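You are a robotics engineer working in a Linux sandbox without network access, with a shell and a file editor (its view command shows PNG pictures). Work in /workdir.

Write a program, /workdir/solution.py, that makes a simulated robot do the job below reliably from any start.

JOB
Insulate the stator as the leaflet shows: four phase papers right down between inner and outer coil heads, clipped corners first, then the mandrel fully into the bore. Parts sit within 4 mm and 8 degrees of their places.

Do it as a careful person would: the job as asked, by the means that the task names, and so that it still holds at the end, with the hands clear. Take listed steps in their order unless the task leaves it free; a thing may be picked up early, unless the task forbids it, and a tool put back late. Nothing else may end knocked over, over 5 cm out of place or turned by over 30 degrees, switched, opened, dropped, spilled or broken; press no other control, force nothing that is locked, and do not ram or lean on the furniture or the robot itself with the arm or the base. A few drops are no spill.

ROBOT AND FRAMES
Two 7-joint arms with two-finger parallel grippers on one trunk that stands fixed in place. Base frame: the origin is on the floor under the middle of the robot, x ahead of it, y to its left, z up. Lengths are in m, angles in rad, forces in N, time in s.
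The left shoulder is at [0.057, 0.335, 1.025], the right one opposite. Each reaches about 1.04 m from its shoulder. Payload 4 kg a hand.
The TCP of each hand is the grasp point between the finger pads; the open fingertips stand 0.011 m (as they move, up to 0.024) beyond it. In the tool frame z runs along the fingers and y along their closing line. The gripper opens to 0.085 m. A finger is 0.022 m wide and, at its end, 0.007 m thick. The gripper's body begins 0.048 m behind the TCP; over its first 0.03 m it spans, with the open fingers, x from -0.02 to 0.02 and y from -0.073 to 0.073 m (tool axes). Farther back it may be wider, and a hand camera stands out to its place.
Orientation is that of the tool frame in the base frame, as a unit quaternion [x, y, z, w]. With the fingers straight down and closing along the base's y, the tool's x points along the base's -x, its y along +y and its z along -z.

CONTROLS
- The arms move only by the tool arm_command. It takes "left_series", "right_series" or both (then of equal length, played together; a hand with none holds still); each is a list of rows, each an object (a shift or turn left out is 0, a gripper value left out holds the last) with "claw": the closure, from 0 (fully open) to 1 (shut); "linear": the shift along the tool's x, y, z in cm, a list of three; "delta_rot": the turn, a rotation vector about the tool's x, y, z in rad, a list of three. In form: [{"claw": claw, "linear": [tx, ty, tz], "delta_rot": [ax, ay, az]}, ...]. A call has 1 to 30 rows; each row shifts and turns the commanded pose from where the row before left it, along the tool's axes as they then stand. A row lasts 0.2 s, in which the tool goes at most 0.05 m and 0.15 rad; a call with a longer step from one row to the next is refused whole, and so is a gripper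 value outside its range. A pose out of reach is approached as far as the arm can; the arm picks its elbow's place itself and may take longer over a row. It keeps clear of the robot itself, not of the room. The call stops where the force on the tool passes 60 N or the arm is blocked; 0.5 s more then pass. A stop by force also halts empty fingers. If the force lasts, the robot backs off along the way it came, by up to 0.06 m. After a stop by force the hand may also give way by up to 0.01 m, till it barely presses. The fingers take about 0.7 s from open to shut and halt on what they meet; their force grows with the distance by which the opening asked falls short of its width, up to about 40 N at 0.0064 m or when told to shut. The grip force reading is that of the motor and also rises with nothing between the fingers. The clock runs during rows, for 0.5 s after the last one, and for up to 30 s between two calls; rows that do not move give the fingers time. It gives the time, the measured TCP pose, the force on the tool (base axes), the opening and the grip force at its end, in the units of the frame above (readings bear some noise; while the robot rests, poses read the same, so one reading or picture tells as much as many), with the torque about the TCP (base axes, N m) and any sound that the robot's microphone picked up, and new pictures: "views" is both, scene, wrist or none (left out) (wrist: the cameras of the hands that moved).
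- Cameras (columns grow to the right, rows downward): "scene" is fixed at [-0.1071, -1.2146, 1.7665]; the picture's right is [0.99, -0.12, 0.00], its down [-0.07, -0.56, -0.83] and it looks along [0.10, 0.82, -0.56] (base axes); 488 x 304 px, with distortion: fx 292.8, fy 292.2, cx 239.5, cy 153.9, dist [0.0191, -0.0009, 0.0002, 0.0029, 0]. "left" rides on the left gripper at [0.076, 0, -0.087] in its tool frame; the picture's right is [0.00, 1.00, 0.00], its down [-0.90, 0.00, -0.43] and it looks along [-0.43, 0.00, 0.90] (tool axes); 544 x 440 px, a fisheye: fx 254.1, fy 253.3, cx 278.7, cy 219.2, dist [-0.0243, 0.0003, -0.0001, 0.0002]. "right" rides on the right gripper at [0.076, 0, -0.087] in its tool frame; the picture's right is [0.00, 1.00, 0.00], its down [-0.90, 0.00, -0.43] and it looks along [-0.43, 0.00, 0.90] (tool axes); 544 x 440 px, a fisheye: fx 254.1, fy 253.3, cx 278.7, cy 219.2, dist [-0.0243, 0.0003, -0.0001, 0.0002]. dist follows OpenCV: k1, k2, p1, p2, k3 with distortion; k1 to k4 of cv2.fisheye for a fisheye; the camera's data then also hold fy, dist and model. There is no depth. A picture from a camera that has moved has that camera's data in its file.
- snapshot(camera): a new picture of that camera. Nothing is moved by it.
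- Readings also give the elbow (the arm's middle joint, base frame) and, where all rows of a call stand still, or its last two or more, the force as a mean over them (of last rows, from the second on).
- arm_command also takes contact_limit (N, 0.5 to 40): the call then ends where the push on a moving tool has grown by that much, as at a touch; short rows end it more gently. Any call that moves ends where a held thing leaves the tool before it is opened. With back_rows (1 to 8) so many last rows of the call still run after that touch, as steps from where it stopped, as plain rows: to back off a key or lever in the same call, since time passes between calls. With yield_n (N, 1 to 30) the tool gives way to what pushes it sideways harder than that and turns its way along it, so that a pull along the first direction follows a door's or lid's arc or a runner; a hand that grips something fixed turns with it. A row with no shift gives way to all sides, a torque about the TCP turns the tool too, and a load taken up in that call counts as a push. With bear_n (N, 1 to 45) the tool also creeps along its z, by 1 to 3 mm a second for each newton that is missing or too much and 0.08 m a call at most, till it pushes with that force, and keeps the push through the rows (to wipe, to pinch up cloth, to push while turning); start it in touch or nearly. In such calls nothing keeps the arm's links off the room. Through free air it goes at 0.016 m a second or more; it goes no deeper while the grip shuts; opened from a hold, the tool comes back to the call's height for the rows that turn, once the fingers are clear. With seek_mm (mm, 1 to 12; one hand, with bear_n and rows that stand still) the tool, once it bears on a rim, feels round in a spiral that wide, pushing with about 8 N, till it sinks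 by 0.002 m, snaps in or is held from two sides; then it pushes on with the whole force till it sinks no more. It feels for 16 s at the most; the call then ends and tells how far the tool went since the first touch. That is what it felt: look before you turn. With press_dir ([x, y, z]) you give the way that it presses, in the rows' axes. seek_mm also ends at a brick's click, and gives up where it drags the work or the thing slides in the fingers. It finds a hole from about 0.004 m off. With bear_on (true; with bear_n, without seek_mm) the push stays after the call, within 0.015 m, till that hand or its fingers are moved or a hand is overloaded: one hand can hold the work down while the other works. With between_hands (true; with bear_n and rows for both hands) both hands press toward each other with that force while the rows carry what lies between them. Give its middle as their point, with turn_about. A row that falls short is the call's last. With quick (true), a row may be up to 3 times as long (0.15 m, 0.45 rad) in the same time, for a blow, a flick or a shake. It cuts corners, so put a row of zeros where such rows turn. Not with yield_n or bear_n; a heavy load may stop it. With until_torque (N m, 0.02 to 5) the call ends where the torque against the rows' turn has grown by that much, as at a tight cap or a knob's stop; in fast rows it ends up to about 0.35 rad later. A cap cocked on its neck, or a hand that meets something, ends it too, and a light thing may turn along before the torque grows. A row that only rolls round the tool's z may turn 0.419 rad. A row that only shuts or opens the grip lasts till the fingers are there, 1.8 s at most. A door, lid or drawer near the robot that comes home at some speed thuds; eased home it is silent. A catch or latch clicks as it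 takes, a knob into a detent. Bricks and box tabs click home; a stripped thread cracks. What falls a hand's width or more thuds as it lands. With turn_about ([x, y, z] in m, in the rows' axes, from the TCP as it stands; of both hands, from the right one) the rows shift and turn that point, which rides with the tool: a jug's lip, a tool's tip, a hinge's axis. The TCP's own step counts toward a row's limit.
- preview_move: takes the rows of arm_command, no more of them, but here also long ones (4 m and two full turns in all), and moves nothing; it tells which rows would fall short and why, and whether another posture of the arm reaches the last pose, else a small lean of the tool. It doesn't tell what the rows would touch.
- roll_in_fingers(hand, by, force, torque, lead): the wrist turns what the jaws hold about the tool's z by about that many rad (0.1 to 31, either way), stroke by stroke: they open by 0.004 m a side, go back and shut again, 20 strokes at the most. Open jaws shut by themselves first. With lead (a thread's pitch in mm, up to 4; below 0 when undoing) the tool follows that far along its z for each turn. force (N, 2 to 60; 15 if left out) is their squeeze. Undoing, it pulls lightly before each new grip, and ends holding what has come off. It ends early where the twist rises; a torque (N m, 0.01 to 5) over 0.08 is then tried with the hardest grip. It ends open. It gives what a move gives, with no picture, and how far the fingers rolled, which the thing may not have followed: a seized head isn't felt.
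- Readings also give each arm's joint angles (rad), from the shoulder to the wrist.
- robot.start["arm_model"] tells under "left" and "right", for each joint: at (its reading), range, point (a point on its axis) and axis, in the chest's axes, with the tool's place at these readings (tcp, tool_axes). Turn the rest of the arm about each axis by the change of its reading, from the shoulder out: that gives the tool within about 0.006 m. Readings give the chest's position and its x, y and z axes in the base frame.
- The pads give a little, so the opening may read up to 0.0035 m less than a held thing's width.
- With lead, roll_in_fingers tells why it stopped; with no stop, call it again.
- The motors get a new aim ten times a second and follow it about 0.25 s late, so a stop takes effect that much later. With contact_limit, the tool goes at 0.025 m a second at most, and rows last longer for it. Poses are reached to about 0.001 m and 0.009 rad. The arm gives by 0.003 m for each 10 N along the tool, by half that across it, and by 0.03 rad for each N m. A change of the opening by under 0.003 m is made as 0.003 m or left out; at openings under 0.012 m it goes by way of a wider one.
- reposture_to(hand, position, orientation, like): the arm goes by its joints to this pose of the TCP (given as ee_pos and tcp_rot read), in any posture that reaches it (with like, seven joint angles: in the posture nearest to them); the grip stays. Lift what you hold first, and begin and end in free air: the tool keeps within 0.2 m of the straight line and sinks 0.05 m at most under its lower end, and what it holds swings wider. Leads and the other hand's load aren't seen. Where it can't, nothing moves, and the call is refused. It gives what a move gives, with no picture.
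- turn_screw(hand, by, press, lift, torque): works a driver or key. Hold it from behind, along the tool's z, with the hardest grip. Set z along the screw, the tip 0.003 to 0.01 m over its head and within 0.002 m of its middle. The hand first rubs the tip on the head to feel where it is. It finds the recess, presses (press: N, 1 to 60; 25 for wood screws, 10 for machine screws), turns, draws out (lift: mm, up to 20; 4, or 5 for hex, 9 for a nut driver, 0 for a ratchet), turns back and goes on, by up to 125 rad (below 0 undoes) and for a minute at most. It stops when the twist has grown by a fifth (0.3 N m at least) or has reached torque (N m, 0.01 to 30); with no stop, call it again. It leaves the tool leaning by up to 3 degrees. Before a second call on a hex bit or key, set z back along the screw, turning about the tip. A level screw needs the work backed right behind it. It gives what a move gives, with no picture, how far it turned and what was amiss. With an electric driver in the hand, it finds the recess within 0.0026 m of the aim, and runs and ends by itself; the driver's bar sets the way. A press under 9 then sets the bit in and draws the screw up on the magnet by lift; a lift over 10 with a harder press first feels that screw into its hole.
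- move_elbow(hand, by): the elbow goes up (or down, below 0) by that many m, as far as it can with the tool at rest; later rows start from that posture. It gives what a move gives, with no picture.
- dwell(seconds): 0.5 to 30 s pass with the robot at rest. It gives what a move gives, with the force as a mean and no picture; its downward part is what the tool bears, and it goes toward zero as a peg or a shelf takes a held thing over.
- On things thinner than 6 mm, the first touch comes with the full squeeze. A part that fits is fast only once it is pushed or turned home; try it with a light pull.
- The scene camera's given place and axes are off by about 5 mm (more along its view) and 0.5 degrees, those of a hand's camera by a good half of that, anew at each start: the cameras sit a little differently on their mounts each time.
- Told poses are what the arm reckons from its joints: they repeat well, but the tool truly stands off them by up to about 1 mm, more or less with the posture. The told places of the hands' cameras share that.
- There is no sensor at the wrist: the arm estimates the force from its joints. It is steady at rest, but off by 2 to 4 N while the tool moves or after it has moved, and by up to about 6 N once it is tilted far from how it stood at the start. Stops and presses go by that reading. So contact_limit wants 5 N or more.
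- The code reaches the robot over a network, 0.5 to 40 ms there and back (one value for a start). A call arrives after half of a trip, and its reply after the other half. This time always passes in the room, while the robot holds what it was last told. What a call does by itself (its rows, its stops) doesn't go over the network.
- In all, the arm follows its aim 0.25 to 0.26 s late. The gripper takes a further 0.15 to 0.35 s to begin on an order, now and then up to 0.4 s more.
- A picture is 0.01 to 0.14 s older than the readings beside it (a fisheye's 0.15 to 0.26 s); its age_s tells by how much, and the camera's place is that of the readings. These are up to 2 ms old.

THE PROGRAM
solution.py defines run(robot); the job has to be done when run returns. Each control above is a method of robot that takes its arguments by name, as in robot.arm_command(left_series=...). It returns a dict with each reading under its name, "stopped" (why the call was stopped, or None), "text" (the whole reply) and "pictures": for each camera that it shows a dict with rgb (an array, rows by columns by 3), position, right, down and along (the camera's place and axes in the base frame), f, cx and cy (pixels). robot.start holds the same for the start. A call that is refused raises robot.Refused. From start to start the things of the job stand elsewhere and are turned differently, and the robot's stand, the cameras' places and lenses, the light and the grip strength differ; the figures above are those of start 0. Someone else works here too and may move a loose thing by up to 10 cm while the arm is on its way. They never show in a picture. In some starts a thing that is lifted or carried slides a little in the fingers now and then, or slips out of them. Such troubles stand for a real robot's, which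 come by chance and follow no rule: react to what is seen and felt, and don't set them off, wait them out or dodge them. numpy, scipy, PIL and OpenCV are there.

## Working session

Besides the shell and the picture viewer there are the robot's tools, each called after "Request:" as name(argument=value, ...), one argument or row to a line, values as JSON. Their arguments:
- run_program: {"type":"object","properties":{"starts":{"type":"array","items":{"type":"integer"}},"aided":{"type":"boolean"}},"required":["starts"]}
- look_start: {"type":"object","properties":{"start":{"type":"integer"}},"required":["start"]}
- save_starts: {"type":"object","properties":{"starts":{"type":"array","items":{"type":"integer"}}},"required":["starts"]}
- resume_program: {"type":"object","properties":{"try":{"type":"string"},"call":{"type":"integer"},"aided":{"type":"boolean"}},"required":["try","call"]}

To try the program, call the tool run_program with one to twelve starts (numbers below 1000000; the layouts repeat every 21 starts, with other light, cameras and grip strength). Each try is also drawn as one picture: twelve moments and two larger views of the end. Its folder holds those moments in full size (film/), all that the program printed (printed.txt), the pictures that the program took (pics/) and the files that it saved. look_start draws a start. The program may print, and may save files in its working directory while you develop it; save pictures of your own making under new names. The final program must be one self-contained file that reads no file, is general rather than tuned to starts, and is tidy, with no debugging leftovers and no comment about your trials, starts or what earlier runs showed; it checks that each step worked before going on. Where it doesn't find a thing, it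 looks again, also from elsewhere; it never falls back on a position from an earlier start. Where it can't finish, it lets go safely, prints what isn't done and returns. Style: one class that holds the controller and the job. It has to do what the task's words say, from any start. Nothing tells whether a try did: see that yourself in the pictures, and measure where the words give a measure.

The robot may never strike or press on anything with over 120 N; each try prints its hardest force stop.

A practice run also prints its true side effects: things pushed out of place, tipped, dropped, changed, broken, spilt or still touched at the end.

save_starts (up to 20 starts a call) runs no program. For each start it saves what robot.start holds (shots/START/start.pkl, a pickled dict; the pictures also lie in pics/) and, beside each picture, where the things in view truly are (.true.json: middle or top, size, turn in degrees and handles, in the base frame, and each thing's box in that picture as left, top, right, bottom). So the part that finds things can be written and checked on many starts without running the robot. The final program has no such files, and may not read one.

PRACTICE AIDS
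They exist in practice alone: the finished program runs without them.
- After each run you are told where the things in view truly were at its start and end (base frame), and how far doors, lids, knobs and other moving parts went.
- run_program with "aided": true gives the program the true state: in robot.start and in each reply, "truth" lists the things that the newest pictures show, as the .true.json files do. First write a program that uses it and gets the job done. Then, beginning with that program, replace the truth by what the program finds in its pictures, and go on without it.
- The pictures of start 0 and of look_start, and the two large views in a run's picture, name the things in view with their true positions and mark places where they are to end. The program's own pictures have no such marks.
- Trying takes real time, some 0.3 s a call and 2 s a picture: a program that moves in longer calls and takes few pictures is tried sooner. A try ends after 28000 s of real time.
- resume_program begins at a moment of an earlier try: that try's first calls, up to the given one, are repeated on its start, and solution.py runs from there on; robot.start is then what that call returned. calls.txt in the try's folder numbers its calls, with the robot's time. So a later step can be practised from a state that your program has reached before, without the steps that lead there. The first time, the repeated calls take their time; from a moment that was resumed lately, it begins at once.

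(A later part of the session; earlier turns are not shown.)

View /workdir/pics/a.png

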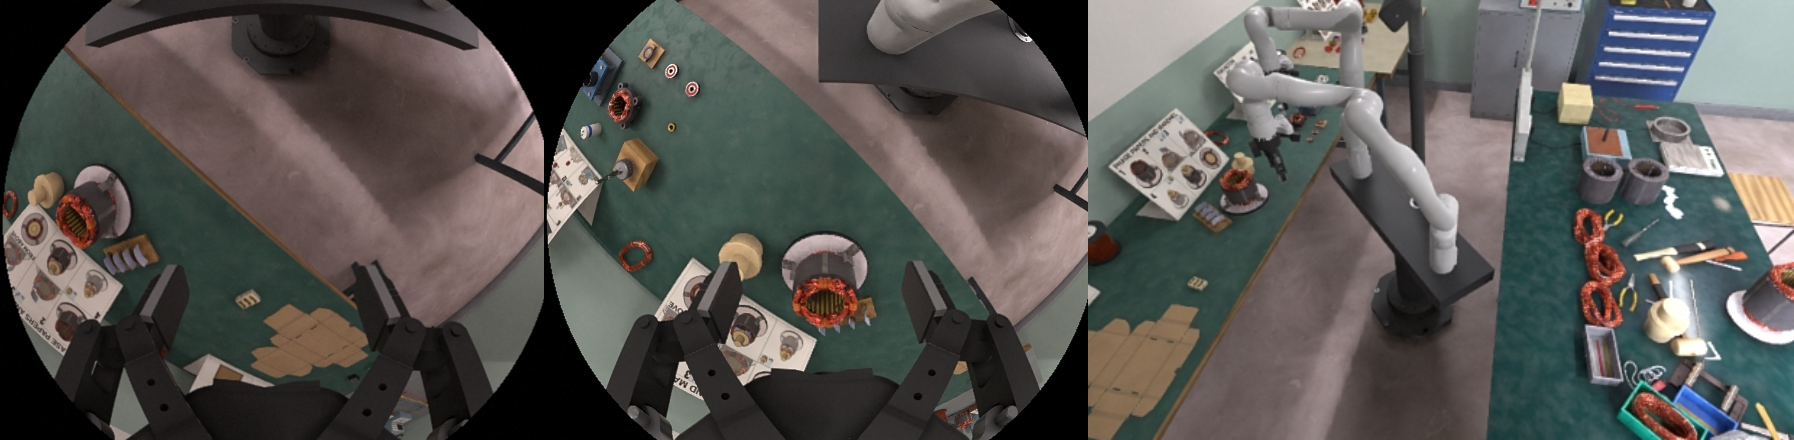

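```bash
mkdir -p /workdir/dev; cd /workdir; cat > dev/base.py <<'EOF'
import numpy as np, cv2, pickle
from scipy.spatial.transform import Rotation as Rot

def down(yaw=0.0, pitch=0.0):
    """Fingers down; the camera looks toward heading yaw; pitch>0 swings the fingers toward that heading."""
    return (Rot.from_euler('z', yaw) * Rot.from_euler('y', -pitch) * Rot.from_quat([0, 1, 0, 0])).as_matrix()

class Cam:
    def __init__(s, p):
        s.p = np.array(p['position'], float)
        s.R = np.array([p['right'], p['down'], p['along']], float)
        s.f = np.array([p['f'], p.get('fy', p['f'])]); s.c = np.array([p['cx'], p['cy']])
        s.k = np.array(p['dist'], float); s.rgb = p.get('rgb')
    def project(s, X):
        q = (np.asarray(X, float) - s.p) @ s.R.T
        r = np.hypot(q[..., 0], q[..., 1]) + 1e-12
        t = np.arctan2(r, q[..., 2]); t2 = t*t
        d = t*(1+t2*(s.k[0]+t2*(s.k[1]+t2*(s.k[2]+t2*s.k[3]))))
        return q[..., :2]*(d/r)[..., None]*s.f + s.c
    def ray(s, uv):
        m = (np.asarray(uv, float)-s.c)/s.f
        d = np.hypot(m[..., 0], m[..., 1])+1e-12; t = d.copy()
        for _ in range(8):
            t2 = t*t
            t = d/(1+t2*(s.k[0]+t2*(s.k[1]+t2*(s.k[2]+t2*s.k[3]))))
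        q = np.concatenate([m*(np.sin(t)/d)[..., None], np.cos(t)[..., None]], -1)
        return q @ s.R
    def at_z(s, uv, z):
        r = s.ray(uv)
        return s.p + r*((z-s.p[2])/r[..., 2])[..., None]

class Arm:
    def __init__(s, robot):
        s.robot = robot; s.last = robot.start; s.shots = {}
        s.cmd = {h: s.pose(h) for h in ('left', 'right')}
    def pose(s, h):
        return np.array(s.last[h+'_ee_pos']), Rot.from_quat(s.last[h+'_tcp_rot']).as_matrix()
    def rows(s, h, p, R, step=0.04, turn=0.13, claw=None):
        p0, R0 = s.pose(h)
        rv = Rot.from_matrix(R0.T @ R).as_rotvec()
        n = int(max(1, np.ceil(np.linalg.norm(p-p0)/step), np.ceil(np.linalg.norm(rv)/turn)))
        out = []
        for i in range(n):
            Ri = R0 @ Rot.from_rotvec(rv*i/n).as_matrix()
            r = {'linear': list(map(float, Ri.T @ (p-p0)/n*100)), 'delta_rot': list(map(float, rv/n))}
            if claw is not None: r['claw'] = claw
            out.append(r)
        return out
    def move(s, h, p, R, step=0.04, claw=None, **kw):
        p = np.array(p, float)
        rows = s.rows(h, p, R, step, claw=claw)
        while rows:
            s.last = s.robot.arm_command(**{h+'_series': rows[:30]}, **kw); rows = rows[30:]
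            if s.last['stopped']: break
        q, Q = s.pose(h)
        print('move', h, np.round(p, 4), 'err', np.round((q-p)*1000, 1), round(Rot.from_matrix(Q.T@R).magnitude(), 4), s.last['stopped'], s.last[h+'_ft_force'], s.last[h+'_joint angles'], s.last['time_s'])
        return s.last
    def grip(s, h, claw, n=3):
        s.last = s.robot.arm_command(**{h+'_series': [{'claw': claw}]*n})
        print('grip', h, claw, s.last[h+'_width'], s.last[h+'_grasp_force'], s.last[h+'_ft_force'], s.last['stopped'])
    def snap(s, h, name):
        s.robot.dwell(seconds=0.5)
        r = s.robot.snapshot(camera=h)
        p = dict(r['pictures'][h])
        p['state'] = {k: v for k, v in r.items() if k not in ('pictures',)}
        s.shots[name] = p
        pickle.dump(p, open(name+'.pkl', 'wb'))
        return Cam(p)
    def view(s, h, cam_pos, yaw, tilt, name):
        """Camera at cam_pos, looking toward heading yaw, tilt from straight down."""
        R = down(yaw, tilt-np.arctan2(0.43, 0.903))
        s.move(h, np.array(cam_pos)-R @ [0.076, 0, -0.087], R)
        return s.snap(h, name)
EOF
python3 -c "
import sys; sys.path.insert(0,'dev')
from base import *
d=pickle.load(open('shots/0/start.pkl','rb'))
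c=Cam(d['pictures']['right'])
print(c.at_z([[277,274],[354,274],[316,242]],0.75))
for z in (0.82,0.84,0.86,0.88): print(c.at_z([[292,305],[351,305]],z))
print(c.at_z([[212,322],[350,330]],0.76))
"

```

```text
[[ 0.6556726  -0.11526635  0.75      ]
 [ 0.66118184  0.07446598  0.75      ]
 [ 0.56703523 -0.02876193  0.75      ]]
[[ 0.69158095 -0.0813979   0.82      ]
 [ 0.69964531  0.05705929  0.82      ]]
[[ 0.67165501 -0.08285095  0.84      ]
 [ 0.67932619  0.04885553  0.84      ]]
[[ 0.65172907 -0.084304    0.86      ]
 [ 0.65900706  0.04065176  0.86      ]]
[[ 0.63180314 -0.08575705  0.88      ]
 [ 0.63868793  0.03244799  0.88      ]]
[[ 0.8302208  -0.30055252  0.76      ]
 [ 0.87003742  0.09946384  0.76      ]]
```

```bash
cd /workdir; cat > dev/e1.py <<'EOF'
def run(robot):
    a = Arm(robot)
    d = np.radians
    a.move('left', [0.45, 0.35, 1.15], down())
    a.view('right', [0.60, -0.07, 1.14], 0, d(55), 'leaf0')
    a.view('right', [0.70, -0.09, 1.13], 0, d(50), 'leaf1')
    a.view('right', [0.70, 0.03, 1.13], 0, d(50), 'leaf2')
    a.view('right', [0.70, -0.21, 1.13], 0, d(50), 'leaf3')
    a.view('right', [0.66, -0.02, 1.10], 0, d(10), 'st0')
    a.view('right', [0.655, -0.02, 1.01], 0, d(10), 'st1')
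    a.view('right', [0.60, -0.02, 1.0], 0, d(25), 'st2')
    a.view('right', [0.50, -0.02, 0.95], 0, d(50), 'st3')
    a.view('right', [0.50, -0.29, 0.95], 0, d(45), 'm0')
    a.view('right', [0.48, -0.29, 0.85], 0, d(65), 'm1')
    a.move('right', [0.45, -0.35, 1.1], down())
    a.view('left', [0.55, 0.20, 0.95], d(-24), d(15), 'p0')
    a.view('left', [0.44, 0.246, 0.89], d(-24), d(45), 'p1')
    a.view('left', [0.60, 0.30, 0.95], d(-114), d(40), 'p2')
    a.view('left', [0.58, 0.26, 0.90], d(-114), d(30), 'p3')
EOF
cat dev/base.py dev/e1.py > solution.py
```

```text
(no output)
```

Request:
run_program(
  starts=[0],
  aided=true,
)

```text
start 0: the program ran to its end; ended at 48 s after 44 calls; force stops 0; side effects: none; picture: runs/004_start0/film.png
truly, at the start (base frame, m): curved phase paper middle [0.528, 0.207, 0.77], turned -24.0 degrees; curved phase paper middle [0.565, 0.191, 0.77], turned -24.0 degrees; curved phase paper middle [0.601, 0.174, 0.77], turned -24.0 degrees; curved phase paper middle [0.638, 0.158, 0.77], turned -24.0 degrees; short stepped mandrel middle [0.641, -0.29, 0.793], turned 126.0 degrees; phase paper holder middle [0.582, 0.183, 0.752], turned -24.0 degrees
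truly, at the end (base frame, m): curved phase paper middle [0.528, 0.207, 0.77], turned -24.0 degrees; curved phase paper middle [0.565, 0.191, 0.77], turned -24.0 degrees; curved phase paper middle [0.601, 0.174, 0.77], turned -24.0 degrees; curved phase paper middle [0.638, 0.158, 0.77], turned -24.0 degrees; short stepped mandrel middle [0.641, -0.29, 0.793], turned 126.0 degrees; phase paper holder middle [0.582, 0.183, 0.752], turned -24.0 degrees; cream terminal board middle [0.61, 0.43, 0.751], turned -10.0 degrees; brown spares mailer right inner wall middle [0.6, 0.548, 0.741], turned to 0.0 degrees (shut 90.0, open 0.0); ball bearing middle [0.56, -0.49, 0.744], turned -90.0 degrees; brown spares mailer right outer wall middle [0.6, 0.612, 0.741], turned to -0.0 degrees (shut 90.0, open 0.0); ball bearing middle [0.56, -0.56, 0.744], turned -90.0 degrees; brass spacer middle [0.65, -0.48, 0.744], turned -90.0 degrees; brown spares mailer right front ear middle [0.516, 0.62, 0.741], turned to -0.0 degrees (shut 90.0, open 0.0)
truly, parts that move: brown spares mailer right inner wall turns from 90 (shut) to 0 (open) degrees: 0 at the start, 0 to 0 on the way, 0 at the end; brown spares mailer right wall top turns from 90 (shut) to 0 (open) degrees: 0 at the start, 0 to 0 on the way, 0 at the end; brown spares mailer right outer wall turns from 90 (shut) to 0 (open) degrees: -0 at the start, -0 to -0 on the way, -0 at the end; brown spares mailer right front ear turns from 90 (shut) to 0 (open) degrees: -0 at the start, -0 to -0 on the way, -0 at the end
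move left [0.45 0.35 1.15] err [-0.1 -0.9  0. ] 0.0 None [-1.7, 0.6, -1.5] [-0.7, 0.29, -0.916, 1.299, 0.229, 1.663, 2.965] 2.1
move right [ 0.709  -0.07    1.1018] err [-0.4  0.1 -0.8] 0.0051 None [1.4, -0.5, -1.8] [0.478, 0.628, -0.005, 0.925, 0.257, 1.141, 2.606] 4.6
move right [ 0.8053 -0.09    1.0824] err [-7.1  0.6  1.7] 0.012 None [-0.2, 0.1, -1.5] [0.374, 1.066, -0.035, 0.061, 0.187, 1.6, 2.803] 7.2
move right [0.8053 0.03   1.0824] err [  -7.6 -109.6    1.1] 0.0199 None [0.5, -0.4, -1.3] [0.389, 1.077, -0.017, 0.042, 0.178, 1.604, 2.793] 9.9
move right [ 0.8053 -0.21    1.0824] err [-0.5  1.   0.5] 0.007 None [0.6, 1.0, 0.1] [0.169, 0.866, -0.079, 0.497, 0.143, 1.358, 2.936] 12.5
move right [ 0.7101 -0.02    0.9959] err [  73.3 -151.3   66.8] 0.5568 None [1.1, -0.7, -0.2] [0.243, 1.08, 0.047, 0.04, 0.019, 1.74, 2.923] 16.2
move right [ 0.7051 -0.02    0.9059] err [  69.2 -138.5  143.1] 0.5206 None [0.6, -1.0, -0.6] [0.262, 1.096, 0.126, 0.038, -0.061, 1.763, 2.904] 19.5
move right [ 0.6753 -0.02    0.9124] err [ 0.  -0.4 -0.1] 0.0035 None [1.8, 2.0, 0.9] [0.48, 1.107, 0.082, 0.433, -0.073, 1.609, 2.698] 22.4
move right [ 0.6053 -0.02    0.9024] err [ 0.  -0.5  0.6] 0.007 None [0.2, -1.0, 0.2] [0.801, 0.66, 0.276, 1.513, 0.117, 0.63, 2.449] 25.3
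move right [ 0.6007 -0.29    0.8934] err [-1.3  0.6  0.7] 0.0034 None [0.2, -0.5, -0.6] [-0.065, 0.517, -0.22, 1.784, 0.288, 0.531, 2.806] 28.3
move right [ 0.594  -0.29    0.8313] err [ 0.8 -0.1  0. ] 0.0035 None [1.9, 0.4, -1.9] [0.48, 0.653, 0.504, 2.222, 0.483, -0.414, 2.449] 31.0
move right [ 0.45 -0.35  1.1 ] err [-0.7  0.9 -0.8] 0.0066 None [0.8, 0.2, 1.5] [-0.614, 0.257, -0.747, 1.463, 0.18, 1.492, 3.009] 35.7
move left [0.6038 0.176  0.8506] err [ 0.1  0.6 -0.5] 0.0057 None [-1.3, 1.2, -0.8] [-0.012, 1.037, -0.754, 1.052, 0.623, 1.454, 2.908] 38.2
move left [0.532  0.205  0.8334] err [-0.  -0.1 -0. ] 0.0076 None [-2.0, 0.2, -0.2] [-0.384, 0.735, -0.887, 2.004, 1.157, 0.536, 2.306] 41.7
move left [0.5612 0.2128 0.8849] err [-15.3  -3.3 -27.9] 0.8466 None [-0.4, 0.9, -1.6] [-0.552, 1.59, -1.983, 1.782, 1.545, 1.676, 3.06] 45.5
move left [0.5464 0.1845 0.8193] err [-0.6 24.5 37.7] 0.872 None [-1.2, 1.5, -1.1] [-0.51, 1.663, -2.08, 1.782, 1.606, 1.789, 3.054] 47.4
```

```bash
cd /workdir; ls runs/004_start0 runs/004_start0/*/ | head -80; cat > dev/mont.py <<'EOF'
import sys,pickle,cv2,numpy as np
# mont.py out dir scale cols names...
out,d,sc,cols=sys.argv[1],sys.argv[2],float(sys.argv[3]),int(sys.argv[4])
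ims=[]
for n in sys.argv[5:]:
    crop=None
    if ':' in n:
        n,c=n.split(':'); crop=list(map(int,c.split(',')))
    im=pickle.load(open(f'{d}/{n}.pkl','rb'))['rgb'][...,::-1].copy()
    if crop: im=im[crop[1]:crop[3],crop[0]:crop[2]]
    im=cv2.resize(im,None,fx=sc,fy=sc,interpolation=cv2.INTER_CUBIC)
    cv2.putText(im,n,(5,20),0,0.6,(0,255,255),2)
    ims.append(im)
H=max(i.shape[0] for i in ims);W=max(i.shape[1] for i in ims)
ims=[np.pad(i,((0,H-i.shape[0]),(0,W-i.shape[1]),(0,0))) for i in ims]
while len(ims)%cols: ims.append(np.zeros_like(ims[0]))
cv2.imwrite(out,np.vstack([np.hstack(ims[i:i+cols]) for i in range(0,len(ims),cols)]))
EOF
find runs/004_start0 -name '*.pkl' | head -2
```

```text
runs/004_start0:
calls.txt
film
film.png
leaf0.pkl
leaf1.pkl
leaf2.pkl
leaf3.pkl
m0.pkl
m1.pkl
p0.pkl
p1.pkl
p2.pkl
p3.pkl
pics
printed.txt
solution.py
st0.pkl
st1.pkl
st2.pkl
st3.pkl

runs/004_start0/film/:
00_0s.png
01_6s.png
02_11s.png
03_11s.png
04_16s.png
05_22s.png
06_28s.png
07_36s.png
08_42s.png
09_42s.png
10_47s.png
11_48s.png

runs/004_start0/pics/:
000_left.json
000_left.png
000_right.json
000_right.png
000_scene.json
000_scene.png
005_right.json
005_right.png
008_right.json
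008_right.png
012_right.json
012_right.png
015_right.json
015_right.png
019_right.json
019_right.png
022_right.json
022_right.png
026_right.json
026_right.png
029_right.json
029_right.png
033_right.json
033_right.png
036_right.json
036_right.png
041_left.json
041_left.png
045_left.json
045_left.png
048_left.json
048_left.png
052_left.json
052_left.png
runs/004_start0/p3.pkl
runs/004_start0/st3.pkl
```

```bash
cd /workdir; python3 dev/mont.py pics/a.png runs/004_start0 1.7 2 leaf0 leaf1 leaf3 st1; python3 dev/mont.py pics/b.png runs/004_start0 1.7 2 st2 st3 m0 m1;  python3 dev/mont.py pics/c.png runs/004_start0 1.7 2 p0 p1 p2 p3
```

```text
(no output)
```

View /workdir/pics/a.png

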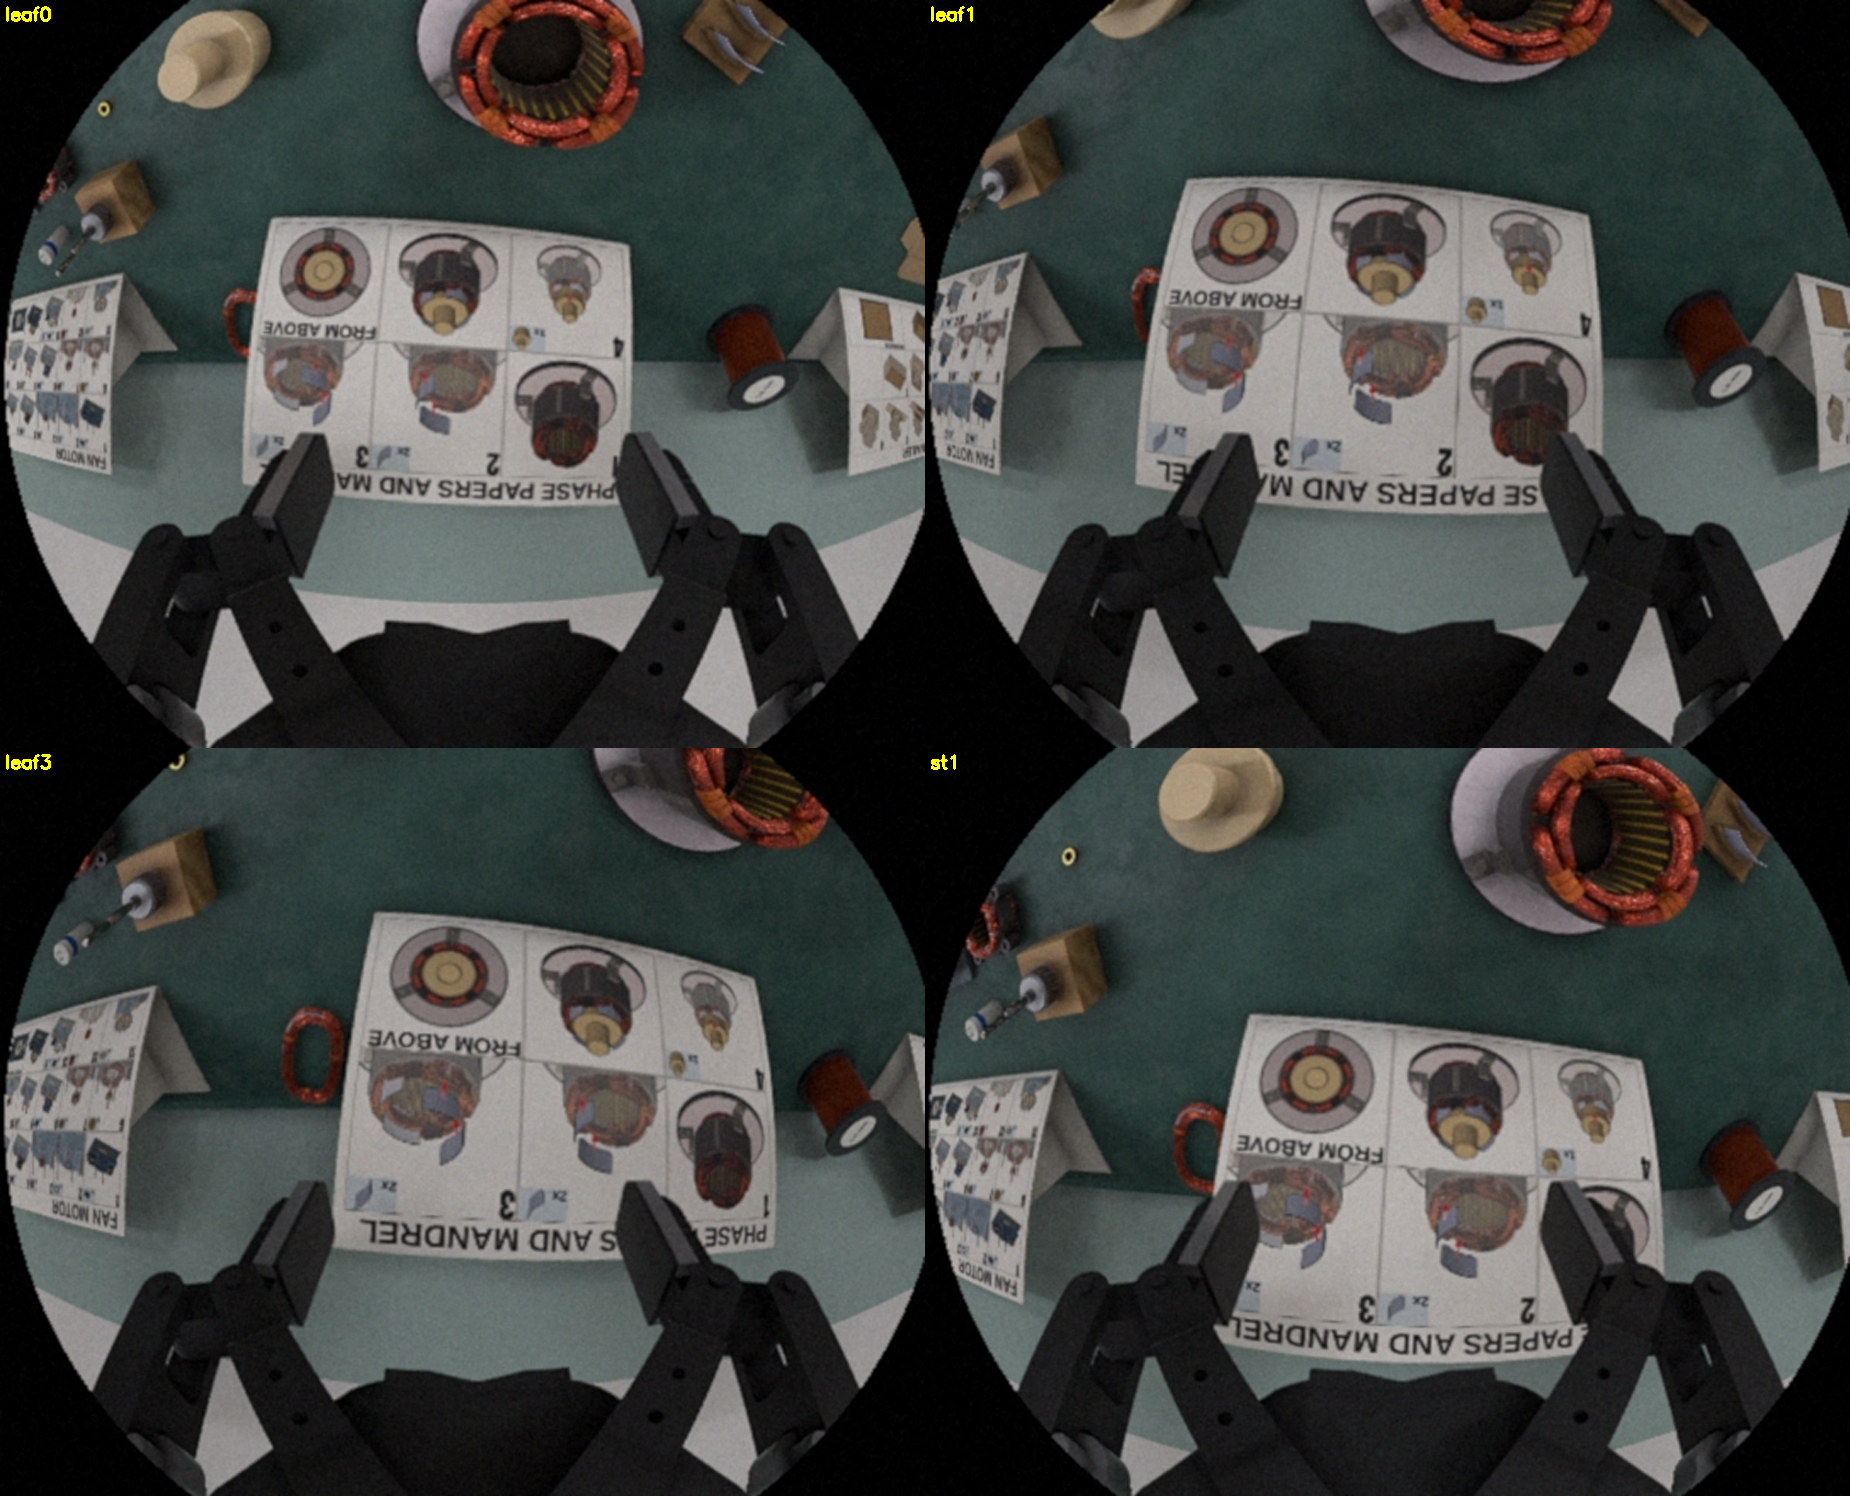

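View /workdir/pics/b.png

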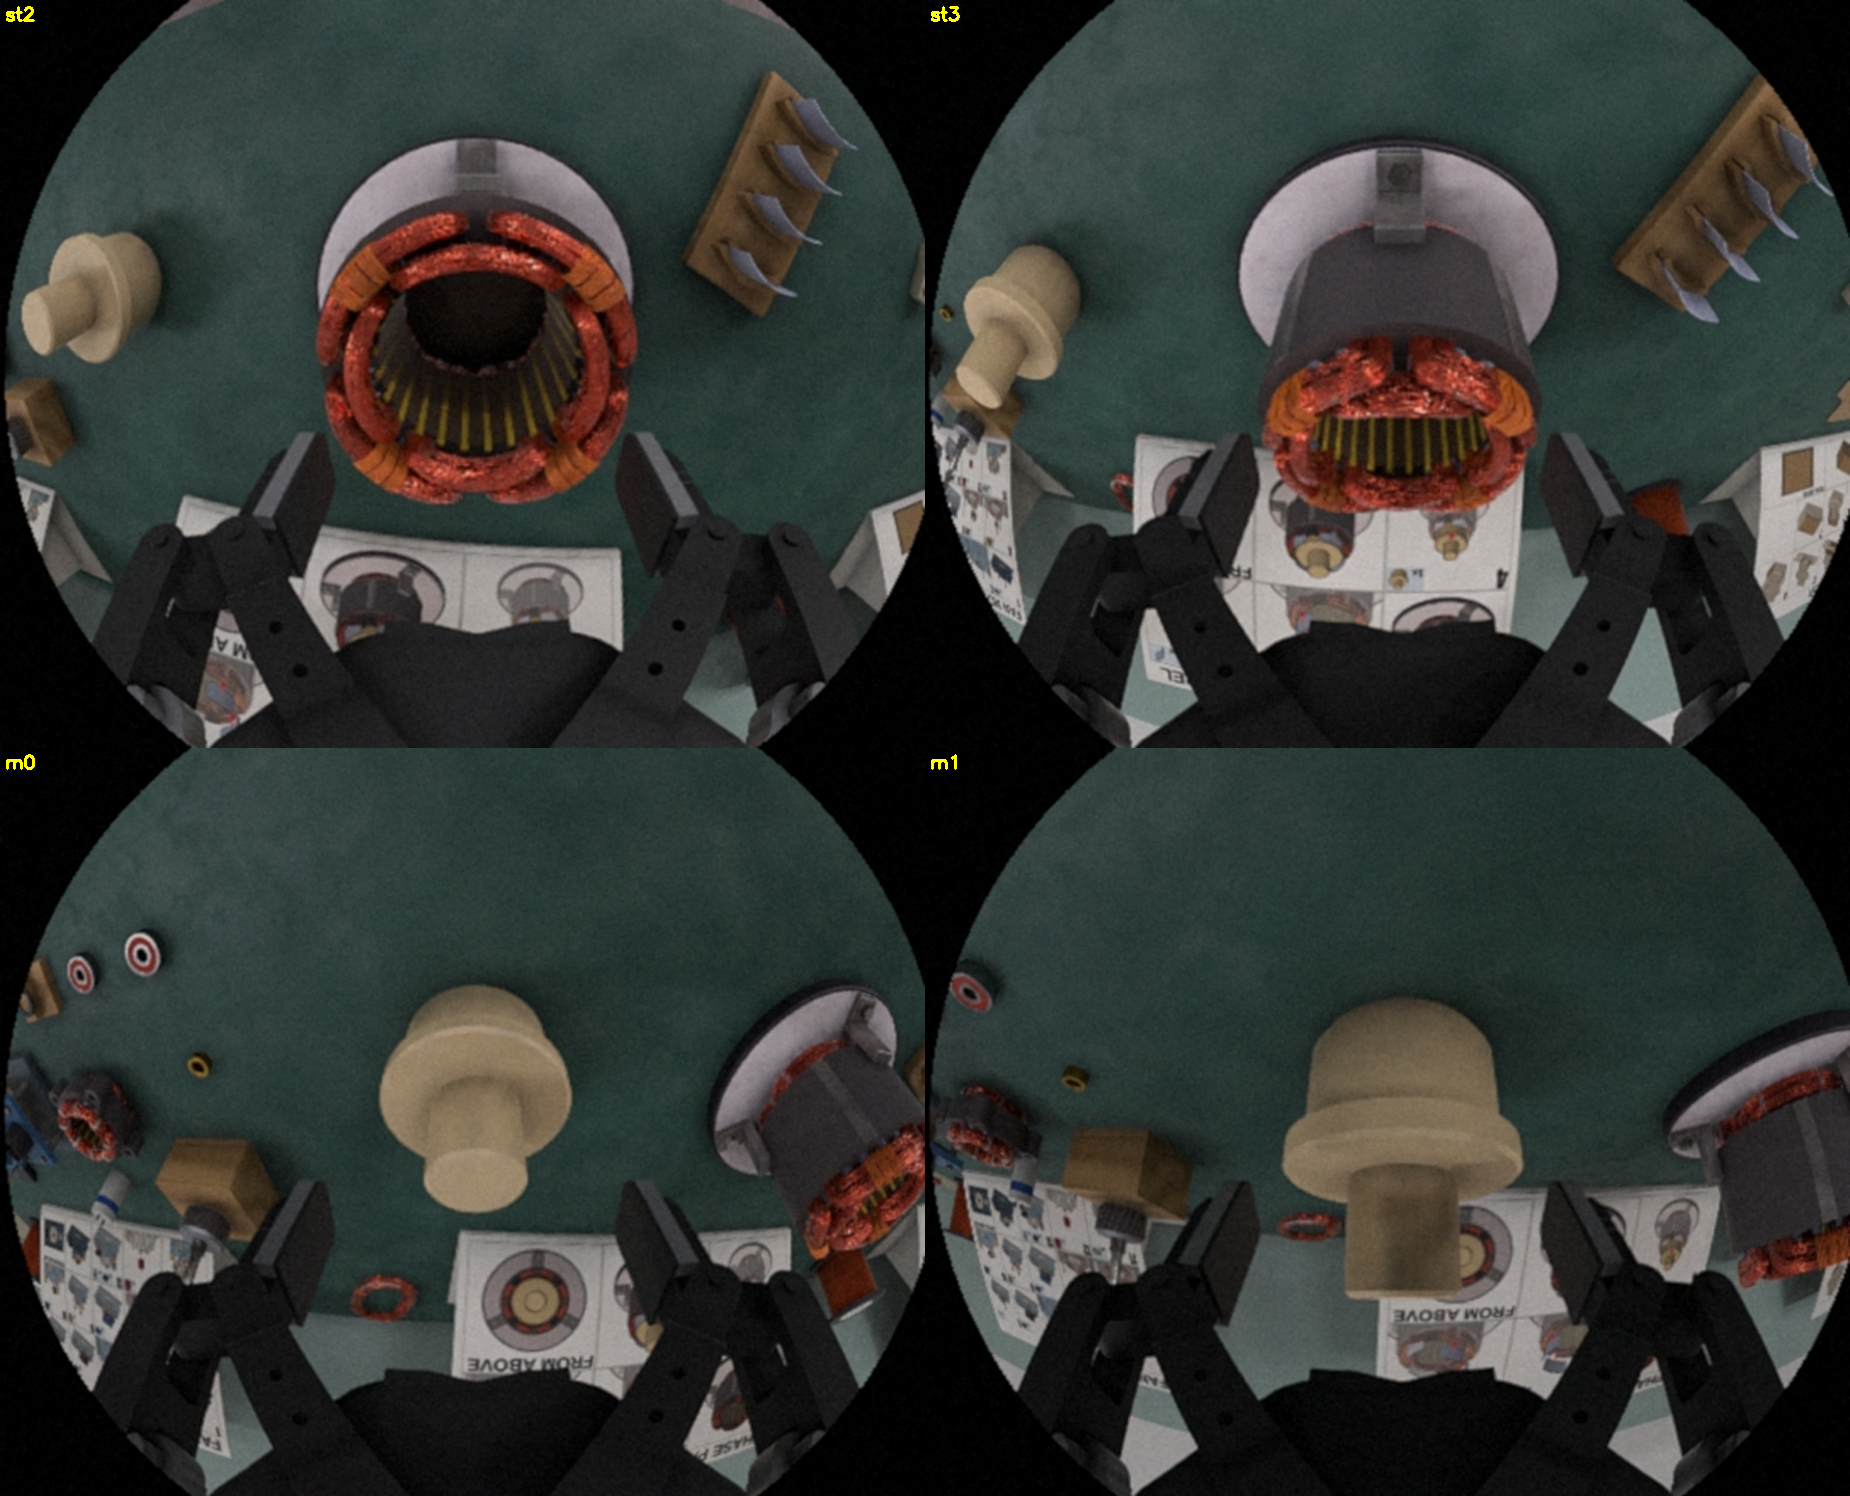

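View /workdir/pics/c.png

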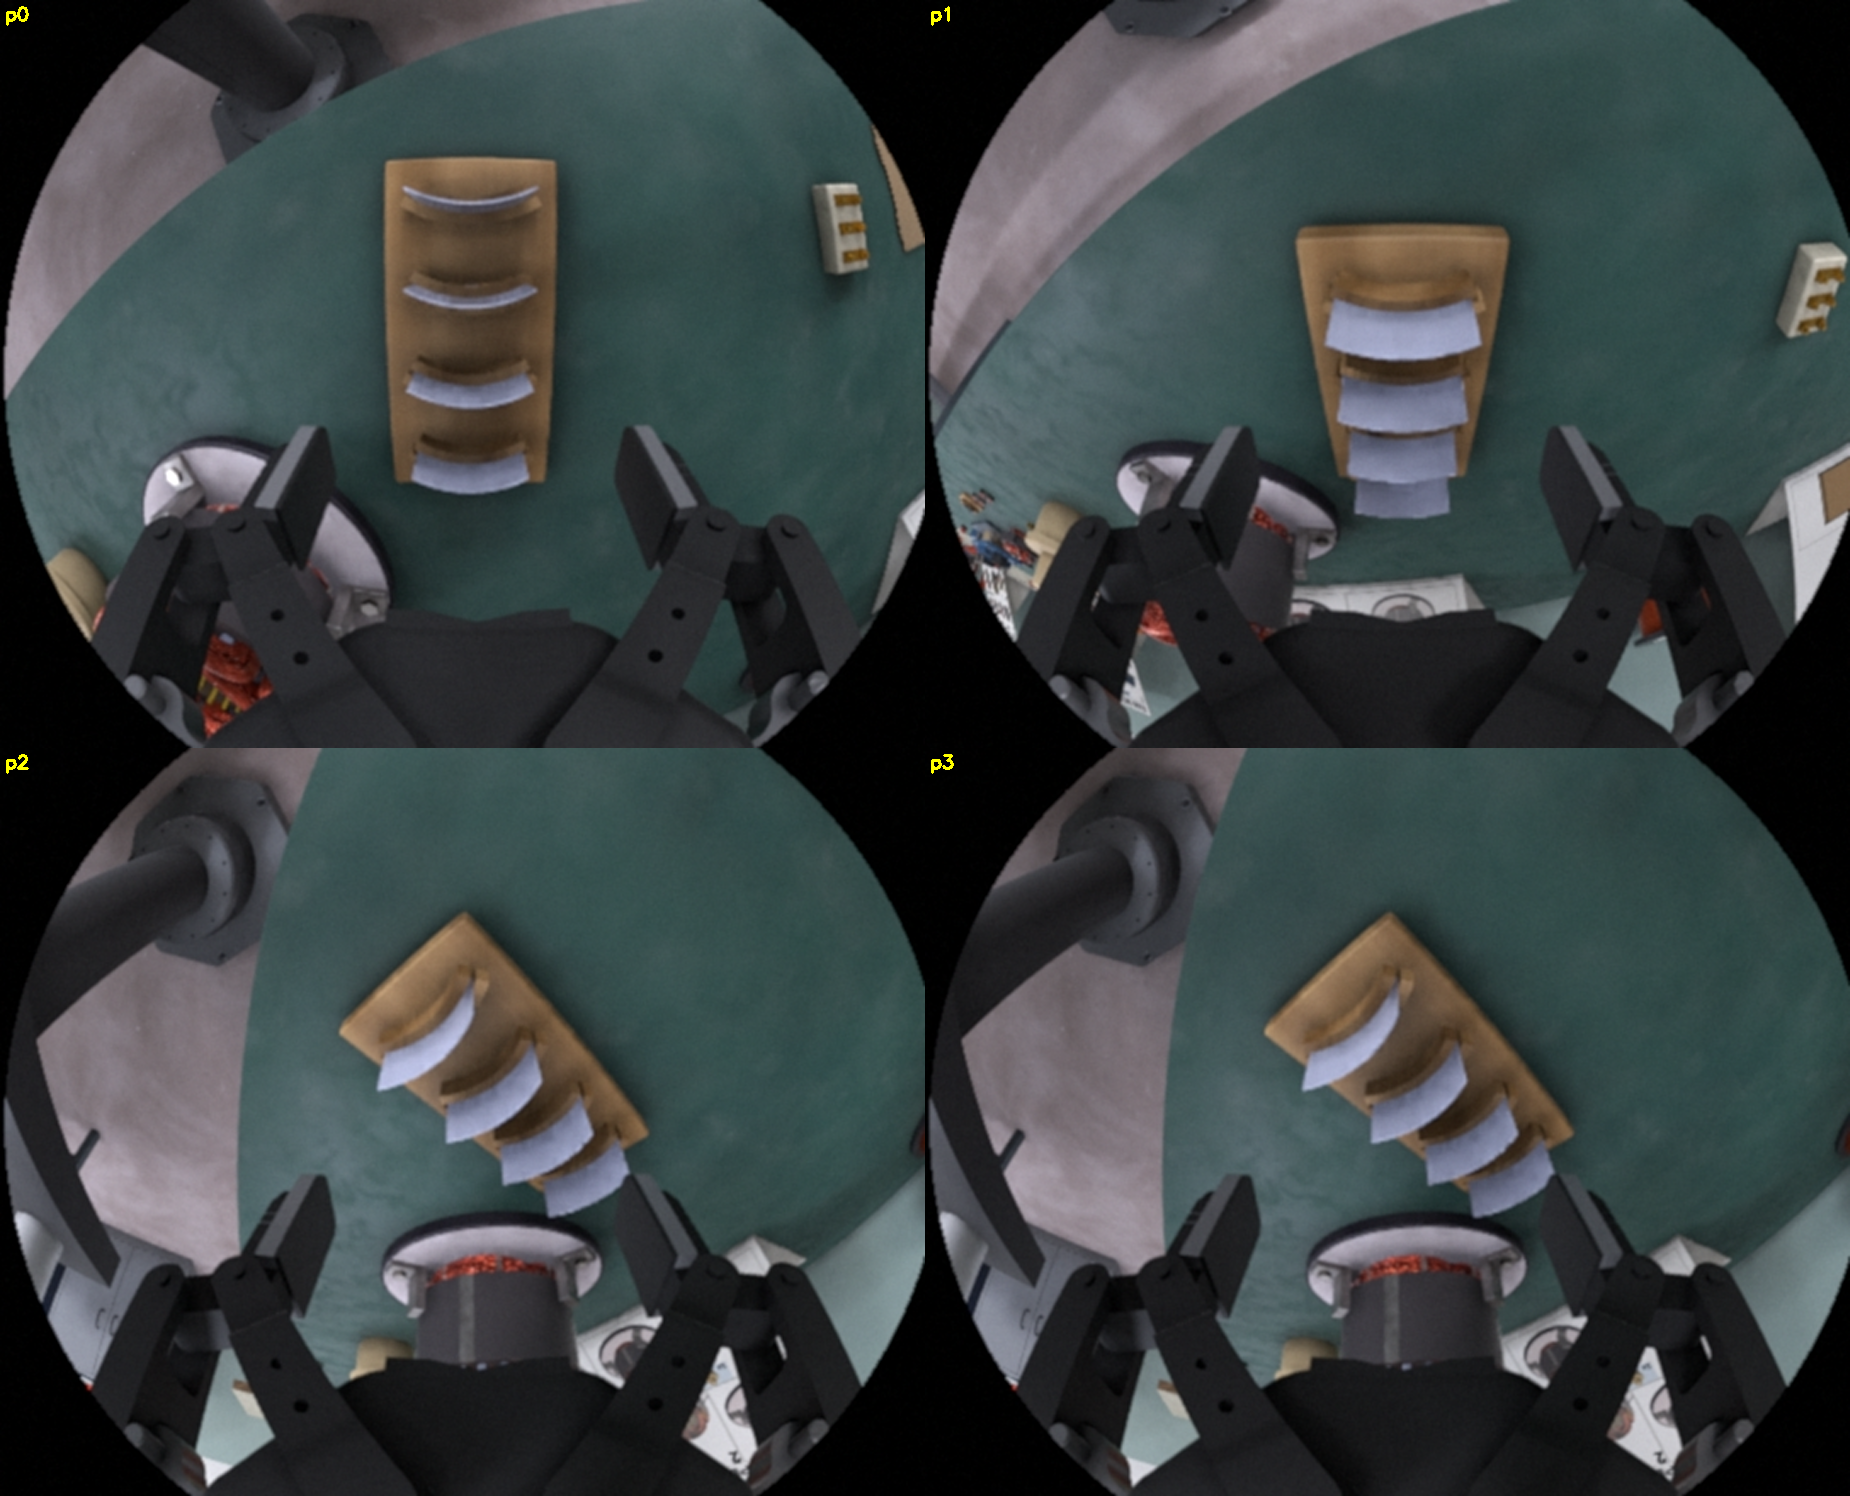

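```bash
cd /workdir; cat > dev/tri.py <<'EOF'
import sys; sys.path.insert(0,'/workdir/dev')
from base import *
def load(d,n): return Cam(pickle.load(open(f'/workdir/runs/{d}/{n}.pkl','rb')))
def tri(obs):
    A=np.zeros((3,3));b=np.zeros(3)
    for c,uv in obs:
        r=c.ray(uv);M=np.eye(3)-np.outer(r,r);A+=M;b+=M@c.p
    X=np.linalg.solve(A,b)
    return X,[np.round(c.project(X)-uv,1) for c,uv in obs]
EOF
python3 -c "
import sys; sys.path.insert(0,'dev')
from tri import *
d='004_start0'
l0,l1,l3=[load(d,n) for n in ('leaf0','leaf1','leaf3')]
f=lambda x,y:np.array([x%925,y%748])/1.7
for a,b,c in [((272,218),(1187,180),(376,912)),((630,245),(1589,215),(753,978)),((243,484),(1136,484),(334,1247))]:
    print(tri([(l0,f(*a)),(l1,f(*b)),(l3,f(*c))]))
s2,s3,s1=[load(d,n) for n in ('st2','st3','st1')]
for z in (0.86,0.87,0.88,0.89):
  print(z,s2.at_z([f(362,283),f(592,283),f(380,462),f(572,462)],z).mean(0), s1.at_z([f(1577,768),f(1690,790),f(1565,885),f(1675,900)],z).mean(0))
"

```

```text
(array([ 0.85070483, -0.30128895,  0.74673739]), [array([-0.1,  0.3]), array([ 0.2, -0.4]), array([-0.1,  0.1])])
(array([0.90238814, 0.1185952 , 0.73840387]), [array([ 0.1, -0.2]), array([-0.1,  0.1]), array([-0. ,  0.2])])
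(array([ 0.99241039, -0.31370238,  1.00807187]), [array([ 0.1, -0.1]), array([-0.3, -0. ]), array([0.2, 0.1])])
0.86 [ 0.66791867 -0.01897671  0.86      ] [ 0.66565383 -0.01702393  0.86      ]
0.87 [ 0.6630386  -0.01905683  0.87      ] [ 0.66617492 -0.02256981  0.87      ]
0.88 [ 0.65815852 -0.01913695  0.88      ] [ 0.66669601 -0.02811568  0.88      ]
0.89 [ 0.65327844 -0.01921707  0.89      ] [ 0.66721711 -0.03366155  0.89      ]
```

```bash
cd /workdir; cat > dev/e1.py <<'EOF'
def run(robot):
    a = Arm(robot)
    d = np.radians
    a.move('left', [0.45, 0.35, 1.15], down())
    a.view('right', [0.60, -0.15, 1.10], 0, d(70), 'leaf0')
    a.view('right', [0.865, -0.085, 0.99], d(-7), d(85), 'leaf2')
    a.view('right', [0.85, -0.225, 0.99], d(-7), d(80), 'leaf3')
    a.view('right', [0.86, 0.04, 1.0], d(5), d(95), 'leaf1')
    a.view('right', [0.80, -0.22, 1.0], d(-7), d(80), 'x')
    a.view('right', [0.785, -0.22, 0.88], d(-7), d(75), 'leaf6')
    a.view('right', [0.81, -0.09, 0.92], d(-7), d(85), 'leaf5')
    a.view('right', [0.75, -0.09, 1.05], d(0), d(75), 'x')
    a.view('right', [0.666, -0.02, 1.0], d(20), d(50), 'st0')
    a.view('right', [0.615, -0.02, 0.98], d(0), d(35), 'st1')
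    a.view('right', [0.615, -0.02, 0.945], d(0), d(60), 'st2')
    a.view('right', [0.666, -0.07, 0.975], d(20), d(45), 'st3')
    a.view('right', [0.60, -0.09, 0.97], d(45), d(45), 'st4')
    a.view('right', [0.53, -0.02, 0.93], d(0), d(70), 'st5')
    a.view('right', [0.50, -0.02, 0.87], d(0), d(85), 'st6')
EOF
cat dev/base.py dev/e1.py > solution.py
```

```text
(no output)
```

Request:
run_program(
  starts=[0],
  aided=true,
)

```text
start 0: the program ran to its end; ended at 45 s after 46 calls; force stops 0; side effects: none; picture: runs/005_start0/film.png
truly, at the start (base frame, m): curved phase paper middle [0.528, 0.207, 0.77], turned -24.0 degrees; curved phase paper middle [0.565, 0.191, 0.77], turned -24.0 degrees; curved phase paper middle [0.601, 0.174, 0.77], turned -24.0 degrees; curved phase paper middle [0.638, 0.158, 0.77], turned -24.0 degrees; short stepped mandrel middle [0.641, -0.29, 0.793], turned 126.0 degrees; phase paper holder middle [0.582, 0.183, 0.752], turned -24.0 degrees
truly, at the end (base frame, m): curved phase paper middle [0.528, 0.207, 0.77], turned -24.0 degrees; curved phase paper middle [0.565, 0.191, 0.77], turned -24.0 degrees; curved phase paper middle [0.601, 0.174, 0.77], turned -24.0 degrees; curved phase paper middle [0.638, 0.158, 0.77], turned -24.0 degrees; short stepped mandrel middle [0.641, -0.29, 0.793], turned 126.0 degrees; phase paper holder middle [0.582, 0.183, 0.752], turned -24.0 degrees; leaflet middle [0.972, -0.105, 0.873], turned -96.0 degrees; cream terminal board middle [0.61, 0.43, 0.751], turned -10.0 degrees
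move left [0.45 0.35 1.15] err [-0.1 -0.9  0. ] 0.0 None [-1.7, 0.6, -1.5] [-0.7, 0.29, -0.916, 1.299, 0.229, 1.663, 2.965] 2.1
move right [ 0.7152 -0.15    1.0913] err [0.1 1.  0.4] 0.003 None [0.0, -0.3, -2.9] [0.445, 0.428, 0.087, 1.45, 0.428, 0.572, 2.482] 4.6
move right [ 0.9777 -0.0988  1.0114] err [-0.1  0.2 -0.6] 0.0056 None [1.0, 0.5, -2.7] [0.428, 1.182, 0.232, 0.449, 0.463, 0.639, 2.334] 7.8
move right [ 0.9641 -0.239   1.0014] err [-0.6 -0.3  0.5] 0.0063 None [-0.3, -0.3, -2.4] [0.208, 1.012, 0.077, 0.77, 0.44, 0.48, 2.525] 10.9
move right [0.9677 0.0494 1.0408] err [1.6 0.5 0.3] 0.0098 None [0.8, -1.4, -4.2] [0.559, 1.264, 0.295, 0.312, 0.492, 0.531, 2.297] 14.2
move right [ 0.9141 -0.234   1.0114] err [ 1.1 -0.1 -0. ] 0.01 None [1.3, -1.0, -2.8] [0.278, 0.867, 0.168, 1.054, 0.469, 0.344, 2.417] 17.6
move right [ 0.8997 -0.2341  0.8814] err [-0.5 -1.6  0.1] 0.0035 None [1.7, 0.9, -2.7] [0.305, 1.002, 0.23, 1.152, 0.501, 0.208, 2.306] 20.8
move right [ 0.9227 -0.1038  0.9414] err [ 0.2  0.7 -0.3] 0.0053 None [1.4, -2.0, -2.5] [0.607, 1.089, 0.524, 0.963, 0.433, 0.288, 2.091] 23.4
move right [ 0.8655 -0.09    1.0514] err [-0.   0.3 -1. ] 0.0026 None [1.9, -1.1, -3.4] [0.442, 0.826, 0.108, 0.93, 0.396, 0.613, 2.505] 25.8
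move right [0.7649 0.016  0.9524] err [ 0.3 -0.6  1. ] 0.0025 None [-0.4, -2.1, -1.1] [0.424, 0.97, -0.169, 0.703, 0.23, 1.058, 2.927] 28.4
move right [ 0.7044 -0.02    0.9068] err [-0.1  0.3 -1.2] 0.0045 None [2.7, 0.3, 0.0] [0.452, 1.021, -0.105, 0.665, 0.178, 1.318, 2.609] 31.5
move right [ 0.7269 -0.02    0.9164] err [ 0.5 -0.6  0.5] 0.0074 None [1.3, -0.3, -2.0] [0.609, 0.801, 0.101, 1.251, 0.408, 0.609, 2.297] 34.0
move right [ 0.7606 -0.0356  0.9184] err [-0.3  0.5  0.6] 0.0076 None [-0.1, 0.0, 0.7] [0.323, 0.986, -0.26, 0.763, 0.283, 1.077, 2.972] 36.4
move right [ 0.6712 -0.0188  0.9134] err [0.6 0.5 0.1] 0.006 None [-0.3, -1.9, -0.9] [0.035, 0.949, -0.892, 1.154, 0.744, 0.995, 3.056] 38.8
move right [ 0.6452 -0.02    0.9213] err [-0.2 -0.1  0.3] 0.0074 None [1.4, 0.2, -3.1] [0.986, 0.675, 0.456, 1.695, 0.763, 0.281, 1.747] 41.9
move right [ 0.6135 -0.02    0.8914] err [ 0.5  0.1 -0.1] 0.0046 None [0.3, -0.8, -2.7] [1.545, 1.14, 1.22, 1.974, 0.616, -0.257, 1.389] 44.3
```

```bash
cd /workdir; python3 dev/mont.py pics/a.png runs/005_start0 2.4 2 leaf2:100,0,450,270 leaf3:100,0,450,270 leaf6:100,0,450,270 leaf5:100,0,450,270; python3 -c "
import cv2
cv2.imwrite('pics/a.png',cv2.imread('pics/a.png')[::-1,::-1])"; python3 dev/mont.py pics/b.png runs/005_start0 2.2 2 st0:70,0,490,320 st1:70,0,490,320 st2:70,0,490,320 st3:70,0,490,320 st4:70,0,490,320 st6:70,0,490,320
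```

```text
(no output)
```

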